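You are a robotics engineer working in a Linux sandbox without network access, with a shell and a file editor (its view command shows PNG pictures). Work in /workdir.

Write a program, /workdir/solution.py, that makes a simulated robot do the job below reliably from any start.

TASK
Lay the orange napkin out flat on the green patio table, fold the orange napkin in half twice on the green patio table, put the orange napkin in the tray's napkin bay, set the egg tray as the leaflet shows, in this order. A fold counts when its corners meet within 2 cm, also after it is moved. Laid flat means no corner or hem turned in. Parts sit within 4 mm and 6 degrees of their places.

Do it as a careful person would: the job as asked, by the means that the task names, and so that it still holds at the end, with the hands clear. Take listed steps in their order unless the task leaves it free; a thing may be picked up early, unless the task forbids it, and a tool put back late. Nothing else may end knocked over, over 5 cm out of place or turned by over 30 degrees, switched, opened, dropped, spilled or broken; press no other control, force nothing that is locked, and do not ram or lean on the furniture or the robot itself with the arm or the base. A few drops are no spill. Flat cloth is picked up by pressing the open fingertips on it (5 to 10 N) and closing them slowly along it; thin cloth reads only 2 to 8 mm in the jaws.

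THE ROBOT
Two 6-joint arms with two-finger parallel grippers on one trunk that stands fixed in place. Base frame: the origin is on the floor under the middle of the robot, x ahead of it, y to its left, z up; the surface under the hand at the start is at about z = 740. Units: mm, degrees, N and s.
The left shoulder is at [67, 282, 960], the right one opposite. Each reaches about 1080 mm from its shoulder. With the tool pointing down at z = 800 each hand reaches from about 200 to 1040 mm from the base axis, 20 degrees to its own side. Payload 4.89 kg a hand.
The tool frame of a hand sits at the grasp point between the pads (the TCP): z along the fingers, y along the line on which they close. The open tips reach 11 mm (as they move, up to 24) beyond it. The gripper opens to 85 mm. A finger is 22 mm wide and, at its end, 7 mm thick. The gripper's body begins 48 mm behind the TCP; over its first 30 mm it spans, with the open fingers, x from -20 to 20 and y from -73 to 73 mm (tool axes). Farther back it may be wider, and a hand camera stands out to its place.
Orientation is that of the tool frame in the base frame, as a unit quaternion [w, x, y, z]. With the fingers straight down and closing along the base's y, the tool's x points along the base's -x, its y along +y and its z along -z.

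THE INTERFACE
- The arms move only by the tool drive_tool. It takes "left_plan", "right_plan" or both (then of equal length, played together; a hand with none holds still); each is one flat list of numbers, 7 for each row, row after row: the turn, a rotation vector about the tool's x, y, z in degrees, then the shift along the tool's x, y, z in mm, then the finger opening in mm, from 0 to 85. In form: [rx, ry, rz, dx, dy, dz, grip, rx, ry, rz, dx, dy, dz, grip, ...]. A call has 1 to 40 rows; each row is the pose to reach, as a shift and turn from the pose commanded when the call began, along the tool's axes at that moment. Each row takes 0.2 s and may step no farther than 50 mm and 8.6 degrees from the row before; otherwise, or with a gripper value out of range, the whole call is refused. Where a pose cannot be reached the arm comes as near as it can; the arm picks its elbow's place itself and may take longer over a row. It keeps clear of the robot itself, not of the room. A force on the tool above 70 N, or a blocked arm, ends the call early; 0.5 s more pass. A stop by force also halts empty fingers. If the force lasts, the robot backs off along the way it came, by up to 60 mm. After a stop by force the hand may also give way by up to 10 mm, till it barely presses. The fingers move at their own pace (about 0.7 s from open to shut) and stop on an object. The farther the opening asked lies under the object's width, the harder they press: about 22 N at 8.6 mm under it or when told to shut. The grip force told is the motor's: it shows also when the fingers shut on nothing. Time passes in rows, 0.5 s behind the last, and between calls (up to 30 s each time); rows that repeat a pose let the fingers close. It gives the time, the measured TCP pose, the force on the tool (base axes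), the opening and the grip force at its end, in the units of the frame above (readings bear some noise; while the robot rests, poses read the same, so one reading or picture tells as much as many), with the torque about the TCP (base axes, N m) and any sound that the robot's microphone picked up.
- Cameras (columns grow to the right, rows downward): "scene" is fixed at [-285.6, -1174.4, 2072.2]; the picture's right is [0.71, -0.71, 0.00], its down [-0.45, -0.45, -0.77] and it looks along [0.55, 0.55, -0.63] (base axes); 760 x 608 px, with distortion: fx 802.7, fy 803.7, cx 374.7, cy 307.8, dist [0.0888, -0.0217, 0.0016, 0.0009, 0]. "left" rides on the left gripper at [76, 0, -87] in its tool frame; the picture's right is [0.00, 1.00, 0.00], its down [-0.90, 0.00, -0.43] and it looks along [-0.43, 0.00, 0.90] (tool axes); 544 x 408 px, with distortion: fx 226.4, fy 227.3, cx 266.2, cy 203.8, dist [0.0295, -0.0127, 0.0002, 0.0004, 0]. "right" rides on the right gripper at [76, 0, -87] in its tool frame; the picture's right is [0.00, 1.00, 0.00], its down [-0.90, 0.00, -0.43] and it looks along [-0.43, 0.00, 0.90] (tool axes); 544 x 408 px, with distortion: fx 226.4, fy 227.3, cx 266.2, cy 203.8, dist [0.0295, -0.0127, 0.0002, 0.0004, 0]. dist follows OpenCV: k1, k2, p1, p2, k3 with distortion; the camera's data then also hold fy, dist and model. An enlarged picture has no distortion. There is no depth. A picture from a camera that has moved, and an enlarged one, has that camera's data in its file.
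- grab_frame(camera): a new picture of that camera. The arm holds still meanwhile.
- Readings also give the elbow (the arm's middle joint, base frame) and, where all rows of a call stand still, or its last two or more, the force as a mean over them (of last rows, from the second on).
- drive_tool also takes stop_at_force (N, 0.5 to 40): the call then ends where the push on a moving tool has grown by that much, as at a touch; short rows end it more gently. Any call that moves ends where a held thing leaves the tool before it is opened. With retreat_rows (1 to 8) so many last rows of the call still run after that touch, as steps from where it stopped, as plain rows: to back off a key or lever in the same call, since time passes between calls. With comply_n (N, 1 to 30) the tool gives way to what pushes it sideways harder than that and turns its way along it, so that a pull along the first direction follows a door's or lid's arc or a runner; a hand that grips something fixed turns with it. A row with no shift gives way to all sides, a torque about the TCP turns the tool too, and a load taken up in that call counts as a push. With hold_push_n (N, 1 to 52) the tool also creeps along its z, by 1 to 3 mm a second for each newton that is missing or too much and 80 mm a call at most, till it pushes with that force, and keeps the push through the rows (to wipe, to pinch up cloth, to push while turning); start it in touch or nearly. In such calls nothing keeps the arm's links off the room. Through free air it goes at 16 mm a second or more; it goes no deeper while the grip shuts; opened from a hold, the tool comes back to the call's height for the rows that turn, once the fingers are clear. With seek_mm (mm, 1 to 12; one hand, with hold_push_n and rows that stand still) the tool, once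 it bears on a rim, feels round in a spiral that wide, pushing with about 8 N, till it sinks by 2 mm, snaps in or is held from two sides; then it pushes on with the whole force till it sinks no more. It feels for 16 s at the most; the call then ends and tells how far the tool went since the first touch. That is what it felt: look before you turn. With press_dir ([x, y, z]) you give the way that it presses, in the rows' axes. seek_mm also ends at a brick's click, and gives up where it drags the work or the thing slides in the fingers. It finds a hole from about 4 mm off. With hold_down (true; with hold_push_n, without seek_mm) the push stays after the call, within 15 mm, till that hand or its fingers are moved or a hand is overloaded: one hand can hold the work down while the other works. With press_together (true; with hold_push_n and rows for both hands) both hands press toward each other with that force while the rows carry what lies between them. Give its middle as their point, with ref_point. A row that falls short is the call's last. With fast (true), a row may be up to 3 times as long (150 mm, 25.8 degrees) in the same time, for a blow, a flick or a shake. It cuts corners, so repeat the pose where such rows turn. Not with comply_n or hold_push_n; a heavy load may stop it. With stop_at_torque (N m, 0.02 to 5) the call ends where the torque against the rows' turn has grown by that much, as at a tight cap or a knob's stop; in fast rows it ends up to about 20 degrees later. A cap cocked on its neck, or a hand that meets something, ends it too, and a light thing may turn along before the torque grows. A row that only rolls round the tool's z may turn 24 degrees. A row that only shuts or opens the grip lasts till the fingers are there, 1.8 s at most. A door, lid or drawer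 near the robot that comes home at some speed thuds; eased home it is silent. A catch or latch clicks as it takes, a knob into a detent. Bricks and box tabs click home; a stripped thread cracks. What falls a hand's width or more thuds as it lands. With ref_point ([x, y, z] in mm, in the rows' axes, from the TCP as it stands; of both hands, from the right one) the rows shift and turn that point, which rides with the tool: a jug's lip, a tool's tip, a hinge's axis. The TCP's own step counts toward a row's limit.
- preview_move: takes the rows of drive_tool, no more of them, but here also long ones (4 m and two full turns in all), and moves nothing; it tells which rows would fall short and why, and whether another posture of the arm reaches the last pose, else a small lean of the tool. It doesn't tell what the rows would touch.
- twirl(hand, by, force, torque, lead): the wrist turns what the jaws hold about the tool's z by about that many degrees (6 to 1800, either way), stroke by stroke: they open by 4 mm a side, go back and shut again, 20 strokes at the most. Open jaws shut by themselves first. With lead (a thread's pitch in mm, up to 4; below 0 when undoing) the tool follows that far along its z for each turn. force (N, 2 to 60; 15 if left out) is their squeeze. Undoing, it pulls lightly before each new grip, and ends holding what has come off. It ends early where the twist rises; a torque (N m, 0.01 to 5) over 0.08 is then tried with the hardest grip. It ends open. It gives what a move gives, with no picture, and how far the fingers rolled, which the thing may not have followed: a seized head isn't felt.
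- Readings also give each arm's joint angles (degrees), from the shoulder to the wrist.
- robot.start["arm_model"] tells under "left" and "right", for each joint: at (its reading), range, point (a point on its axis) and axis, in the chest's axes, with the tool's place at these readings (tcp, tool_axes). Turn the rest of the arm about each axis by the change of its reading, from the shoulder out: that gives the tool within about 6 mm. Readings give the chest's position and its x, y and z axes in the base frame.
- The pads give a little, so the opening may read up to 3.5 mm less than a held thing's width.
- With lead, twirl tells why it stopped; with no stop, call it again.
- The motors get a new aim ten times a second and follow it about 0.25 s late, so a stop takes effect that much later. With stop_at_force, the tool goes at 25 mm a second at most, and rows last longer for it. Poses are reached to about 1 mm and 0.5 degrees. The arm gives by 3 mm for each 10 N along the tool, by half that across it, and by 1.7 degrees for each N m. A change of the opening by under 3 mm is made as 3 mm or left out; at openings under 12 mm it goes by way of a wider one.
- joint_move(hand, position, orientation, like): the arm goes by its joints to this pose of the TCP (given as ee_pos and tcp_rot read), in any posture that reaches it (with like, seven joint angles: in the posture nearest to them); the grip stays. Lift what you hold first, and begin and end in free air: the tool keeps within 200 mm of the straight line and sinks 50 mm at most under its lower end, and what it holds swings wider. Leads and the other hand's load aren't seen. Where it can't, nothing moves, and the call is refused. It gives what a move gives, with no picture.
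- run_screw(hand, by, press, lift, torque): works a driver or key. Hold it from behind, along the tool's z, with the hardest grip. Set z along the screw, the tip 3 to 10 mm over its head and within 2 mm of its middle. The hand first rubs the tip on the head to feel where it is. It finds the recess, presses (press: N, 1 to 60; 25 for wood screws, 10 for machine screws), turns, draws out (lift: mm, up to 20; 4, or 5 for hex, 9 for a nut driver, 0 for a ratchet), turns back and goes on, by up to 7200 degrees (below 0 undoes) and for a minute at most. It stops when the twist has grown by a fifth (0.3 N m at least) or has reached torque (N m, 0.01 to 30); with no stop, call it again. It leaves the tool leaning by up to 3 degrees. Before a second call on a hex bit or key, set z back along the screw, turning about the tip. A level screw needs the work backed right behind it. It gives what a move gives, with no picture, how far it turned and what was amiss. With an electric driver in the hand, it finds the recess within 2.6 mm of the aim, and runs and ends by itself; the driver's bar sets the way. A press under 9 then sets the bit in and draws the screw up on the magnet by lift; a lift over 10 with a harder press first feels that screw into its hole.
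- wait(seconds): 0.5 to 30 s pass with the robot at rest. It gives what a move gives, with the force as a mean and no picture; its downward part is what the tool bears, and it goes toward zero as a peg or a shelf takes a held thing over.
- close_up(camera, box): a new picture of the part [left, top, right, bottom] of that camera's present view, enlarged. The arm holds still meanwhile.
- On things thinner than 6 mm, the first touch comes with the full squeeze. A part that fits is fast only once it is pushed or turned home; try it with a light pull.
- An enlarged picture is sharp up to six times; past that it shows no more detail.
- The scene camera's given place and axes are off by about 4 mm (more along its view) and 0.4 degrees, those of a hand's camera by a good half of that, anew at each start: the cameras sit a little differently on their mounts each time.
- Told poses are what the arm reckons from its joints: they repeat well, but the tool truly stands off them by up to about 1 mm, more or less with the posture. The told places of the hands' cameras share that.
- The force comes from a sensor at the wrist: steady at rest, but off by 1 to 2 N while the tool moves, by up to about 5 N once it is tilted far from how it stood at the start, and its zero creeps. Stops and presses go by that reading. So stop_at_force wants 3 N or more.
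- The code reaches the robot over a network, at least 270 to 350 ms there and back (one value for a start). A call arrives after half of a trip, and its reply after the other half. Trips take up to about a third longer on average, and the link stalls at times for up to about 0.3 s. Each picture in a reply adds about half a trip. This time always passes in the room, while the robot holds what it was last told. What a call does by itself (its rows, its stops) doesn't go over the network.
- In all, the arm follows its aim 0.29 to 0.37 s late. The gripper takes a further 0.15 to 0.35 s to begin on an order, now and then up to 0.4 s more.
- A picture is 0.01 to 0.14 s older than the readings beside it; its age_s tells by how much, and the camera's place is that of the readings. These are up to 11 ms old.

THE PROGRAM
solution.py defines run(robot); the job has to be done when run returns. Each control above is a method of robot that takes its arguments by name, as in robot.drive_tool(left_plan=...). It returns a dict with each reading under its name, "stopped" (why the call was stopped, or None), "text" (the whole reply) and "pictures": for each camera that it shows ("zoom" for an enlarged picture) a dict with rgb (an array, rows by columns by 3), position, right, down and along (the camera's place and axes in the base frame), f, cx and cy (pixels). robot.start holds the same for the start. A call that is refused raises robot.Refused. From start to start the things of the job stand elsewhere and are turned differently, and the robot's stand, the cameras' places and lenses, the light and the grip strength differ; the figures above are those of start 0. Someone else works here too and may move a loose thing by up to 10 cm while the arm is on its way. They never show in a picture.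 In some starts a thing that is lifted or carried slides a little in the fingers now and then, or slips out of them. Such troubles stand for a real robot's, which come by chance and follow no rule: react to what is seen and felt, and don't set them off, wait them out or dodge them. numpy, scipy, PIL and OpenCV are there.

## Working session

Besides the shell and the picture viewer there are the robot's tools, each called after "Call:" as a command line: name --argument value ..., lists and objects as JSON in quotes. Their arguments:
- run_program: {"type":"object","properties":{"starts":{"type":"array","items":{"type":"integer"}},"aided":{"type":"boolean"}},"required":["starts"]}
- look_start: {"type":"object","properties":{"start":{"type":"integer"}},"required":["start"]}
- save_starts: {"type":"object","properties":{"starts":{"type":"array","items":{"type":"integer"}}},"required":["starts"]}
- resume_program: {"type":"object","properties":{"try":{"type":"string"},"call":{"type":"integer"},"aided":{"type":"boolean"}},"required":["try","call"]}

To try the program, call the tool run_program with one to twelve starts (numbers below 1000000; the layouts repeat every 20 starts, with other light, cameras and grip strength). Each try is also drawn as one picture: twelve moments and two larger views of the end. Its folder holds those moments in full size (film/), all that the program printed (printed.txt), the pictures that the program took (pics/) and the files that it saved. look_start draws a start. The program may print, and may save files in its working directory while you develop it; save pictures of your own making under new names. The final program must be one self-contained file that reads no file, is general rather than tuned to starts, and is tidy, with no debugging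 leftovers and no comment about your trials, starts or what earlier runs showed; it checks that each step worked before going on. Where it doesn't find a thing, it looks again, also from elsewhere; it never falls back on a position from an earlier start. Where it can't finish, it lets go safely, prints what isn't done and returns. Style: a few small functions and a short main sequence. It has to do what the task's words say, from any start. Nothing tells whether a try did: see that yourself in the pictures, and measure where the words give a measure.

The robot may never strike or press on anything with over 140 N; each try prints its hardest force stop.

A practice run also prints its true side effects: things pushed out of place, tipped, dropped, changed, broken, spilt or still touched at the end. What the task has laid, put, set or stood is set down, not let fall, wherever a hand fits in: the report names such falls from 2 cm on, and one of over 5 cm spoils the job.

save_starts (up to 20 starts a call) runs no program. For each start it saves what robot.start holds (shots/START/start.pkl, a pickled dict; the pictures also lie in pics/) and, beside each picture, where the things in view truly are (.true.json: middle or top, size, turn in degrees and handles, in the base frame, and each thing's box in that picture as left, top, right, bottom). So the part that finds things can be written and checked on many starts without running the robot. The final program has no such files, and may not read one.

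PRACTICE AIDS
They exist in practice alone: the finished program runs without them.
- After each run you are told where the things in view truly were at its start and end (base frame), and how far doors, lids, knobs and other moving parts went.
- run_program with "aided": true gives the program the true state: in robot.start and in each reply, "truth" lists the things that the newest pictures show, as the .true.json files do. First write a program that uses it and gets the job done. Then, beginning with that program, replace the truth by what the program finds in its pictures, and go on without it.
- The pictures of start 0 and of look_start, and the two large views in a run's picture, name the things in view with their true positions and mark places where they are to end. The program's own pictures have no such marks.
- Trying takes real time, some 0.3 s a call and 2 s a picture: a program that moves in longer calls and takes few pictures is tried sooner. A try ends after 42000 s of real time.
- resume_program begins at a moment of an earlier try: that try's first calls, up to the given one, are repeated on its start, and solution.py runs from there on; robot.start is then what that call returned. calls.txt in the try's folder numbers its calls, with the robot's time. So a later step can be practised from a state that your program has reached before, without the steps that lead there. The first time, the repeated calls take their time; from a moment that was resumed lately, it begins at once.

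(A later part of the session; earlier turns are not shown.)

```bash
cd /workdir && cat src/b_site.py && cat sheets.py vv.py lg.py dec2.py vw.py
```

```text
# ---------------------------------------------------------------- the table and the tray

TRAY_HALF, BAY_HALF = np.array([173.0, 112.0]), 103.0
TRAY_RIM_Z, INSERT_Z, TRAY_FLOOR_Z = 766.0, 758.0, 746.0
LOOK_Z = 890.0
COLOURS = {  # the height at which a colour mostly shows, the least width of a part of it, and its test
    "blue": (782, 26, lambda m: m.blue - m.red > 0.25),
    "pale": (776, 24, lambda m: (m.red > 0.08) & (m.red < 0.33) & (m.blue > 0.0) & (m.light > -0.03)),
    "dark": (786, 14, lambda m: (m.red > 0.09) & (m.red < 0.3) & (m.blue > 0.06) & (m.light < -0.08)),
    "ochre": (768, 26, lambda m: (m.red - m.blue > 0.4) & (m.red < 0.6) & (m.blue < -0.12)
              | (m.red > 0.12) & (m.red < 0.4) & (m.blue < -0.02) & (m.light > 0.12) | (m.red > 0.3) & (m.light < -0.9)),
}


class Tray:
    """The tray's middle and axes: the first points from the holes to the bay, the second to the left."""

    def __init__(self, point, turn, offset):
        self.axes = np.array([direction(turn), direction(turn + 90)])
        self.middle = point - np.asarray(offset) @ self.axes
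        self.bay = self.spot((61, 0))

    def spot(self, offset):
        return self.middle + np.asarray(offset) @ self.axes

    def covers(self, xy, margin=0):
        return (np.abs((xy - self.middle) @ self.axes.T) < TRAY_HALF + margin).all(-1)


class Thing:
    """Something small that stands about, as far as an overview tells."""

    def __init__(self, colour, xy):
        self.colour, self.xy, self.floor, self.top = colour, xy, TABLE_Z, TABLE_Z + 57
        self.kind, self.placed, self.likeness = None, False, {}


class Site:
    """What is known of the table: its front edge, the tray, the lane and the spot for the napkin, and the things beside it."""

    def __init__(self, arms):
        self.things = []
        self.tray, self.front = find_tray(arms)
        self.lane = self.tray.middle[1] - 328
        self.spread = np.array([0.88 * self.front + 246, self.lane])

    def survey(self, arms, hand, shift=(0, 0)):
        """Look over one hand's part of the table and note anew what stands there."""
        low, high = np.array([[-20, -640], [520, 230]] if hand == RIGHT else [[-20, -330], [520, 600]]) + [self.front, self.lane]
        target = np.array([self.front + 225, self.lane + (-260 if hand == RIGHT else 160)]) + shift
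        arms.bring(hand, look_pose(arms, hand, at(target, TABLE_Z), 560))
        self.note(arms.picture(hand, box_points((low[0], target[1] - 340), (high[0], target[1] + 340))), low, high)

    def note(self, view, low, high):
        self.things = [thing for thing in self.things if thing.placed]
        self.ground = Map(view, low, high, cell=2.0)
        free = morph(self.ground.table, cv2.MORPH_CLOSE, 5)
        for thing, outline in things_in(view, low, high, self.tray):
            if all(dist(thing.xy, other.xy) > 30 for other in self.things if other.placed):
                self.things.append(thing)
                free |= morph(self.ground.filled(outline), cv2.MORPH_DILATE, 13) & ~self.tray.covers(self.ground.xy)
        self.distance = 2 * cv2.distanceTransform(np.pad(morph(free, cv2.MORPH_CLOSE, 5), 1).astype(np.uint8), cv2.DIST_L2, 5)[1:-1, 1:-1]

    def room(self, xy, but=None):
        """How far a point of the table is from whatever else is there."""
        row, column = np.clip((xy - self.ground.low) / 2, 0, np.array(self.distance.shape) - 1).astype(int)
        return min([self.distance[row, column]] + [dist(xy, thing.xy) - 24 for thing in self.things if thing is not but])

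    def highest(self, xy, but):
        """The top of the highest thing near a point."""
        return max([TRAY_RIM_Z] + [thing.top for thing in self.things if thing is not but and dist(xy, thing.xy) < 95])

    def free_spot(self, thing, near, room, allowed):
        """The allowed spot with so much room that lies nearest to a point; failing that, a tighter one."""
        spots = [xy for xy in self.ground.xy[::7, ::7].reshape(-1, 2) if allowed(xy)]
        if not spots:
            raise Unfinished("there is no room on the table")
        return min(spots, key=lambda xy: dist(xy, near) + 25 * max(0, room - self.room(xy, thing)))


def things_in(view, low, high, tray):
    """The small coloured things that a view shows on the table or in the tray, each with its outline on the table."""
    for colour, (z, least, test) in COLOURS.items():
        plan = Map(view, low, high, z, 1.5)
        over_table, bare = onto(view, at(plan.xy, z), TABLE_Z)[..., 0] > low[0] + 26, plan.table | (plan.red - plan.blue > 0.85) & (colour != "ochre")
        for outline in plan.pieces(morph(test(plan), cv2.MORPH_OPEN, 5), least):
            middle, short, long, _ = box_of(outline)
            if long > 85 or short < least or not low[0] + 32 < middle[0] < high[0] - 42:
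                continue
            inside = plan.filled(outline)
            ring = morph(inside, cv2.MORPH_DILATE, 15) & ~morph(inside, cv2.MORPH_DILATE, 7) & over_table
            if bare[ring].sum() > max(0.45 * ring.sum(), 100) or (tray.covers(middle, -10) and colour != "ochre"):
                thing, hollow = Thing(colour, middle), (plan.light[inside] < -0.7).mean()
                thing.likeness = {"egg": short - 37, "salt": 37 - short, "honey": hollow - 0.05, "lid": 0.05 - hollow}
                yield thing, onto(view, at(outline, z), TABLE_Z)


def tray_in(view):
    """The tray, found by its dark insert, or None."""
    plan = Map(view, (200, -150), (1100, 750), INSERT_Z, 1.5)
    insert = morph((plan.red > 0.28) & (plan.blue > -0.07) & (plan.light < 0.05), cv2.MORPH_OPEN, 3)
    for outline in plan.blobs(morph(insert, cv2.MORPH_CLOSE, 3), 11000):
        middle, short, long, turn = box_of(outline)
        if abs(short - 122) < 22 and abs(long - 206) < 22:
            return Tray(middle, turn % 180 - 90, (-103, 0))
    return None


def find_tray(arms):
    """The tray, from afar and then from near by, and the x of the table's front edge."""
    for target in ((530, 320), (700, 320), (480, 200), (620, 480)):
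        arms.bring(LEFT, look_pose(arms, LEFT, at(target, TABLE_Z), 580))
        tray = tray_in(arms.picture(LEFT))
        if tray:
            arms.go(LEFT, *look_pose(arms, LEFT, at(tray.spot((-130, 0)), TABLE_Z), 360))
            view = arms.picture(LEFT)
            tray = tray_in(view) or tray
            ground = Map(view, tray.middle - [400, 330], tray.middle - [150, 120])
            rows = morph(ground.table, cv2.MORPH_CLOSE, 9).mean(1) > 0.3
            return tray, ground.xy[np.flatnonzero(~rows).max(initial=0), 0, 0] + 4
    raise Unfinished("the tray is not to be seen")


def look_down(arms, hand, xy, yaw):
    """An enlarged picture from straight above a point, or from as nearly above it as the arm reaches."""
    rotation = tool(yaw)
    position = at(xy - rotation.apply(arms.mount[hand]["position"] - arms.mount_error[hand])[:2], LOOK_Z)
    while spare_reach(hand, position) < 12:
        position -= 10 * at(unit((position - arm_base(hand))[:2]), 0)
    arms.bring(hand, (position, rotation, None if arms.holds(hand) else OPEN))
    return arms.picture(hand, box_points(xy - 55, xy + 55, TABLE_Z + 35))


def calibrate(arms, hand, measure):
    """Measure one spot with the hand turned both ways: half the difference is the camera's offset on its mount."""
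    first, second = measure(90), measure(-90)
    if first is None or second is None or dist(first, second) > 16:
        return False
    arms.mount_error[hand] += tool(90).inv().apply(at((first - second) / 2, 0))
    return True
#!/usr/bin/env python
"""sheets.py out cols  run:call ... : top-down maps of napkin views with true corners"""
exec(open('/workdir/vw.py').read()); src('b_site','c_cloth')
tiles=[]
for a in sys.argv[3:]:
    run,n=a.split(':'); d=loadv(f'/workdir/runs/{run}/v{int(n):03d}.pkl')
    nap=[t for t in d['truth'] if t['name']=='orange napkin'][0]; c=np.array(nap['own_corners']); m=np.array(nap['centre'][:2]) if 'centre' in nap else c[:,:2].mean(0)
    half=int(__import__('os').environ.get('H',0)) or (130 if nap['lies_open']<0.4 else 190); cell=half/190
    xy=np.stack(np.meshgrid(m[0]+half-cell*np.arange(380),m[1]+half-cell*np.arange(380),indexing='ij'),-1)
    px=project(d,np.dstack([xy,np.full((380,380),745.)])).astype(np.float32)
    im=cv2.remap(d['rgb'],px,None,cv2.INTER_CUBIC)
    for i,p in enumerate(c):
        q=d['position']+(p-d['position'])*(745-d['position'][2])/(p[2]-d['position'][2])
        u=(int((m[1]+half-q[1])/cell),int((m[0]+half-q[0])/cell)); cv2.circle(im,u,3,(0,0,255),-1); cv2.putText(im,str(i),(u[0]+3,u[1]-3),0,.4,(0,0,255),1)
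    cv2.putText(im,a.replace('_start','/'),(3,14),0,.5,(255,255,255),1); tiles.append(im)
save(sys.argv[1],tiles,int(sys.argv[2]))
#!/usr/bin/env python
"""vv.py out cols width run:call ... : raw views with true napkin corners"""
exec(open('/workdir/vw.py').read())
tiles=[]; W=int(sys.argv[3])
for a in sys.argv[4:]:
    run,n=a.split(':'); d=loadv(f'/workdir/runs/{run}/v{int(n):03d}.pkl'); im=d['rgb'].copy(); s=W/im.shape[1]; im=cv2.resize(im,None,fx=s,fy=s,interpolation=cv2.INTER_AREA)
    for t in d['truth'] or []:
        if t['name']=='orange napkin':
            for i,p in enumerate(project(d,np.array(t['own_corners']))*s): cv2.circle(im,tuple(int(v) for v in p),3,(0,0,255),-1); cv2.putText(im,str(i),(int(p[0])+3,int(p[1])-3),0,.4,(0,0,255),1)
    cv2.putText(im,a.replace('_start','/'),(3,14),0,.5,(255,255,255),1); tiles.append(im)
H=max(t.shape[0] for t in tiles); tiles=[np.pad(t,((0,H-t.shape[0]),(0,0),(0,0))) for t in tiles]
save(sys.argv[1],tiles,int(sys.argv[2]))
#!/usr/bin/env python
"""lg.py run from to : compact log"""
import sys,re
run,a,b=sys.argv[1],int(sys.argv[2]),int(sys.argv[3]); n=0; skip=sys.argv[4] if len(sys.argv)>4 else None
for l in open(f'/workdir/runs/{run}/log.txt'):
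    m=re.match(r'#(\d+)',l)
    if m: n=int(m[1])
    if a<=n<=b and not (skip and re.search(skip,l)):
        l=re.sub(r'[LR]\[4(29|30|31)\.\d, -?4(79|80|81)\.\d, 10(5[789]|6[01])\.\d\] F\S+ \S+ \S+ w\S+ g\S+','',l)
        l=re.sub(r' r=\d+','',l).replace(', ',',').replace('stopped in row ','row').replace(' (left hand)','').replace(' (right hand)','')
        print(re.sub(r' +',' ',l).rstrip()[:260])
#!/usr/bin/env python
"""per napkin view: steps since the last view, sheet measures, corner offsets relative to the lowest layer"""
import sys,re,ast,numpy as np,itertools
s=lambda v:','.join(map(str,v))
for run in [a for a in sys.argv[1:] if a[0]!='-']:
    steps=[]; L=open(f'/workdir/runs/{run}/log.txt').read().split('\n'); print('==',run); flat=None; stage=0
    for i,l in enumerate(L):
        m=re.match(r'#(\d+) (\S+)',l)
        if l.startswith('UNF'): print('  ',l)
        if not m: continue
        if ' t=' in l and m[2] not in ('bring','release','see_napkin','pick','carry','lower','withdraw') and (not steps or steps[-1]!=m[2]): steps.append(m[2])
        if 'STOP' in l and 'touch' not in l: steps.append('STOP'+m[1]+('(left)' if 'left the tool' in l else '('+re.sub(r'.*?(\d+ N).*',r'\1',l.split('STOP')[1])[:30]+')'))
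        k=re.search(r'close_up (\[\[.*\]\]) (\S+) (\S+)',l)
        if k and m[2] in('see_napkin','see_bay'):
            c=np.array(ast.literal_eval(k[1]),int); op=float(k[2])
            sh=L[i+1].replace(', ',',').split('[[')[0].strip()[:75] if L[i+1].startswith('   ') else ''
            if op>.85: flat=c
            txt=''
            if flat is not None and op<.85 and not {'lay_tail','lay_across'}&set(steps):
                o=sorted(range(4),key=lambda j:flat[j,0]); n=sorted(o[:2],key=lambda j:flat[j,1]); f=sorted(o[2:],key=lambda j:flat[j,1])
                L1,L2,L3,L4=c[n[0]],c[f[0]],c[f[1]],c[n[1]]
                if op>.4: txt=f'R({s(L2-L1)}) L({s(L3-L4)})'
                else: txt=f'L2({s(L2-L1)}) L3({s(L3-L1)}) L4({s(L4-L1)}) max {max(np.linalg.norm((a-b)[:2]) for a in c for b in c):.0f}/{max(np.linalg.norm(a-b) for a in c for b in c):.0f}'
            elif op>=.85: txt='z'+s(c[:,2]-741)
            if txt or '-a' in sys.argv: print('  ',m[1],'+'.join(steps)[-50:],op,txt,'|',sh.replace('sheet ','').replace('area ','a').replace('gap ','g').replace('blunt ','b').replace('turn ','t'))
            steps=[]
import pickle,glob,sys
exec(open('/workdir/src/a_base.py').read())
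def loadv(f):
    d=pickle.load(open(f,'rb')); d['rgb']=cv2.imdecode(np.frombuffer(d['png'],np.uint8),1)[...,::-1].copy()
    for k in ('position','right','down','along'): d[k]=np.array(d[k],float)
    return d
import json
def trueT(start):
    return np.array([x for x in json.load(open(f'/workdir/shots/{start%20}/pics/000_scene.true.json'))['things'] if 'table' in x['name']][0]['top'])
def save(name,tiles,cols):
    h=max(t.shape[0] for t in tiles); w=max(t.shape[1] for t in tiles); W=np.zeros((h*((len(tiles)+cols-1)//cols),w*cols,3),np.uint8)
    for i,t in enumerate(tiles):
        t=np.clip(t,0,255).astype(np.uint8); t=t if t.ndim==3 else np.dstack([t]*3); W[i//cols*h:i//cols*h+t.shape[0],i%cols*w:i%cols*w+t.shape[1]]=t
    cv2.imwrite(name,W[...,::-1])
def green_of(start,hand):
    return table_colour(cv2.imread(f'/workdir/shots/{start%20}/pics/000_{hand}.png')[...,::-1])
def src(*names):
    for n in names: exec(open(f'/workdir/src/{n}.py').read(),globals())
def log(*a): pass
def rnd(v,n=0): return np.round(np.array(v,float),n).tolist()
```

```bash
cd /workdir && for s in 12 2 16 18 5 9 13 10 1 7 8; do echo -n "$s: "; grep -E "close_views close_up" runs/031_start$s/log.txt | awk '{printf "%s ", $1}'; echo; done; ./dec2.py 031_start18 031_start1 031_start16 | cut -c1-170
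```

```text
12: #197 #212 #220 
2: #285 #300 #308 
16: #202 #216 #224 
18: #192 #206 #214 
5: #157 #171 #179 
9: #217 #245 #253 
13: #265 #279 #287 
10: #183 #197 #205 
1: #200 #214 #222 
7: #240 #254 #262 
8: #271 #285 #293 
== 031_start18
   76 pinch+touch_down+pinch+lay_across+slide_off 0.97 z12,4,0,12 | [320,316] a0.97 g16 b[4,1,2,16] t0
   84 stroke+touch_down+stroke 0.98 z8,4,0,12 | [318,316] a0.982 g9 b[4,1,1,6] t0
   96 pinch+touch_down+pinch+swing+STOP91(left)+swing 0.99 z12,4,0,19 | [318,317] a0.985 g12 b[4,2,6,9] t2
   108 pinch+touch_down+pinch+swing+STOP103(left)+swing 0.96 z11,4,0,14 | [316,317] a0.979 g16 b[4,1,1,13] t0
   120 pinch+touch_down+pinch+swing+STOP115(left)+swing 0.96 z14,4,0,20 | [316,319] a0.978 g17 b[4,2,4,13] t1
   139 pinch+touch_down+pinch+swing+slip_off 0.5 R(4,0,1) L(0,-17,1) | [159,323] a0.497 g8 b[5,2,4,5] t1
   152 stroke+touch_down+stroke+touch_down+stroke 0.5 R(3,1,1) L(-3,-12,0) | [159,322] a0.498 g8 b[5,5,3,4] t1
   179 +second_fold+pinch+touch_down+pinch+swing+slip_off 0.25 L2(2,-1,1) L3(3,5,19) L4(110,123,7) max 165/165 | [164,156] a0.245 g13 b[8,2,10,3] t2
   190 stroke+touch_down+stroke+touch_down+stroke 0.26 L2(2,-1,0) L3(2,-6,17) L4(109,121,6) max 166/166 | [164,159] a0.25 g12 b[4,2,10,3] t2
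   204 pinch+touch_down+pinch+carry_to_bay+slip_off 0.25 L2(2,-1,0) L3(1,-2,15) L4(6,-6,15) max 8/17 | [158,157] a0.237 g9 b[6,2,5,7] t-7
   212 stroke+touch_down+stroke 0.26 L2(2,-1,0) L3(0,-3,13) L4(6,-7,13) max 9/16 | [157,157] a0.237 g8 b[6,3,5,7] t-7
== 031_start1
   98 pinch+touch_down+pinch+lay_across+slide_off 0.98 z6,13,2,0 | [322,320] a1.005 g11 b[2,3,3,7] t-2
   106 stroke+touch_down+stroke 0.98 z5,10,2,0 | [323,320] a1.011 g8 b[2,3,3,5] t-2
   125 pinch+touch_down+pinch+swing+slip_off 0.51 R(4,3,1) L(3,-9,14) | [160,325] a0.5 g11 b[1,2,2,6] t-1
   138 stroke+touch_down+stroke+touch_down+stroke 0.51 R(1,3,0) L(-7,-7,0) | [161,322] a0.504 g8 b[2,6,2,5] t0
   160 ouch_down+pinch+second_fold+pinch+touch_down+pinch 0.49 R(1,3,1) L(-12,-3,10) | [161,321] a0.493 g14 b[2,4,2,6] t3
   187 +second_fold+pinch+touch_down+pinch+swing+slip_off 0.25 L2(1,3,1) L3(2,-5,11) L4(111,123,15) max 168/168 | [164,163] a0.249 g11 b[3,2,5,4] t4
   198 stroke+touch_down+stroke+touch_down+stroke 0.26 L2(0,2,1) L3(1,-13,2) L4(112,121,15) max 174/174 | [164,165] a0.253 g13 b[3,1,6,5] t4
   212 pinch+touch_down+pinch+carry_to_bay+slip_off 0.25 L2(1,1,1) L3(4,-9,4) L4(117,102,5) max 158/158 | [164,160] a0.242 g19 b[10,1,3,16] t3
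   220 stroke+touch_down+stroke 0.25 L2(1,1,1) L3(4,-9,3) L4(117,103,5) max 159/159 | [163,160] a0.24 g18 b[9,1,8,15] t2
== 031_start16
   85 pinch+touch_down+pinch+lay_across+slide_off 0.96 z13,9,1,16 | [318,313] a0.951 g20 b[6,1,3,20] t-1
   93 stroke+touch_down+stroke 0.96 z8,9,1,10 | [320,314] a0.963 g8 b[6,2,1,2] t0
   107 pinch+touch_down+pinch+lay_across+slide_off 0.97 z0,8,12,0 | [313,318] a0.971 g8 b[3,4,3,0] t1
   115 stroke+touch_down+stroke 0.98 z0,1,4,0 | [319,319] a0.98 g11 b[4,4,2,1] t0
   127 pinch+touch_down+pinch+swing+STOP122(left)+swing 0.98 z0,0,9,0 | [315,318] a0.973 g16 b[4,4,7,1] t-1
   146 pinch+touch_down+pinch+swing+slip_off 0.5 R(21,13,15) L(1,-2,6) | [158,323] a0.492 g8 b[3,3,4,5] t-3
   159 stroke+touch_down+stroke+touch_down+stroke 0.51 R(7,5,15) L(-5,-3,2) | [159,320] a0.495 g7 b[3,4,3,3] t-4
   189 +second_fold+pinch+touch_down+pinch+swing+slip_off 0.26 L2(3,3,7) L3(5,-2,8) L4(33,52,18) max 62/64 | [163,159] a0.247 g12 b[9,5,9,4] t-3
   200 stroke+touch_down+stroke+touch_down+stroke 0.26 L2(3,2,7) L3(4,-14,6) L4(28,44,15) max 63/63 | [163,162] a0.25 g15 b[4,5,9,3] t-3
   214 pinch+touch_down+pinch+carry_to_bay+slip_off 0.25 L2(4,3,8) L3(9,-10,6) L4(25,49,16) max 61/62 | [162,156] a0.231 g26 b[7,8,11,24] t0
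   222 stroke+touch_down+stroke 0.25 L2(3,2,7) L3(8,-12,5) L4(24,48,15) max 62/63 | [162,156] a0.231 g28 b[6,8,12,25] t0
```

```bash
cd /workdir && H=115 ./sheets.py v/a.png 4 031_start12:197 031_start2:285 031_start16:202 031_start18:192 031_start5:157 031_start9:217 031_start13:265 031_start10:183 031_start1:200 031_start7:240 031_start8:271 031_start18:206
```

```text
(no output)
```

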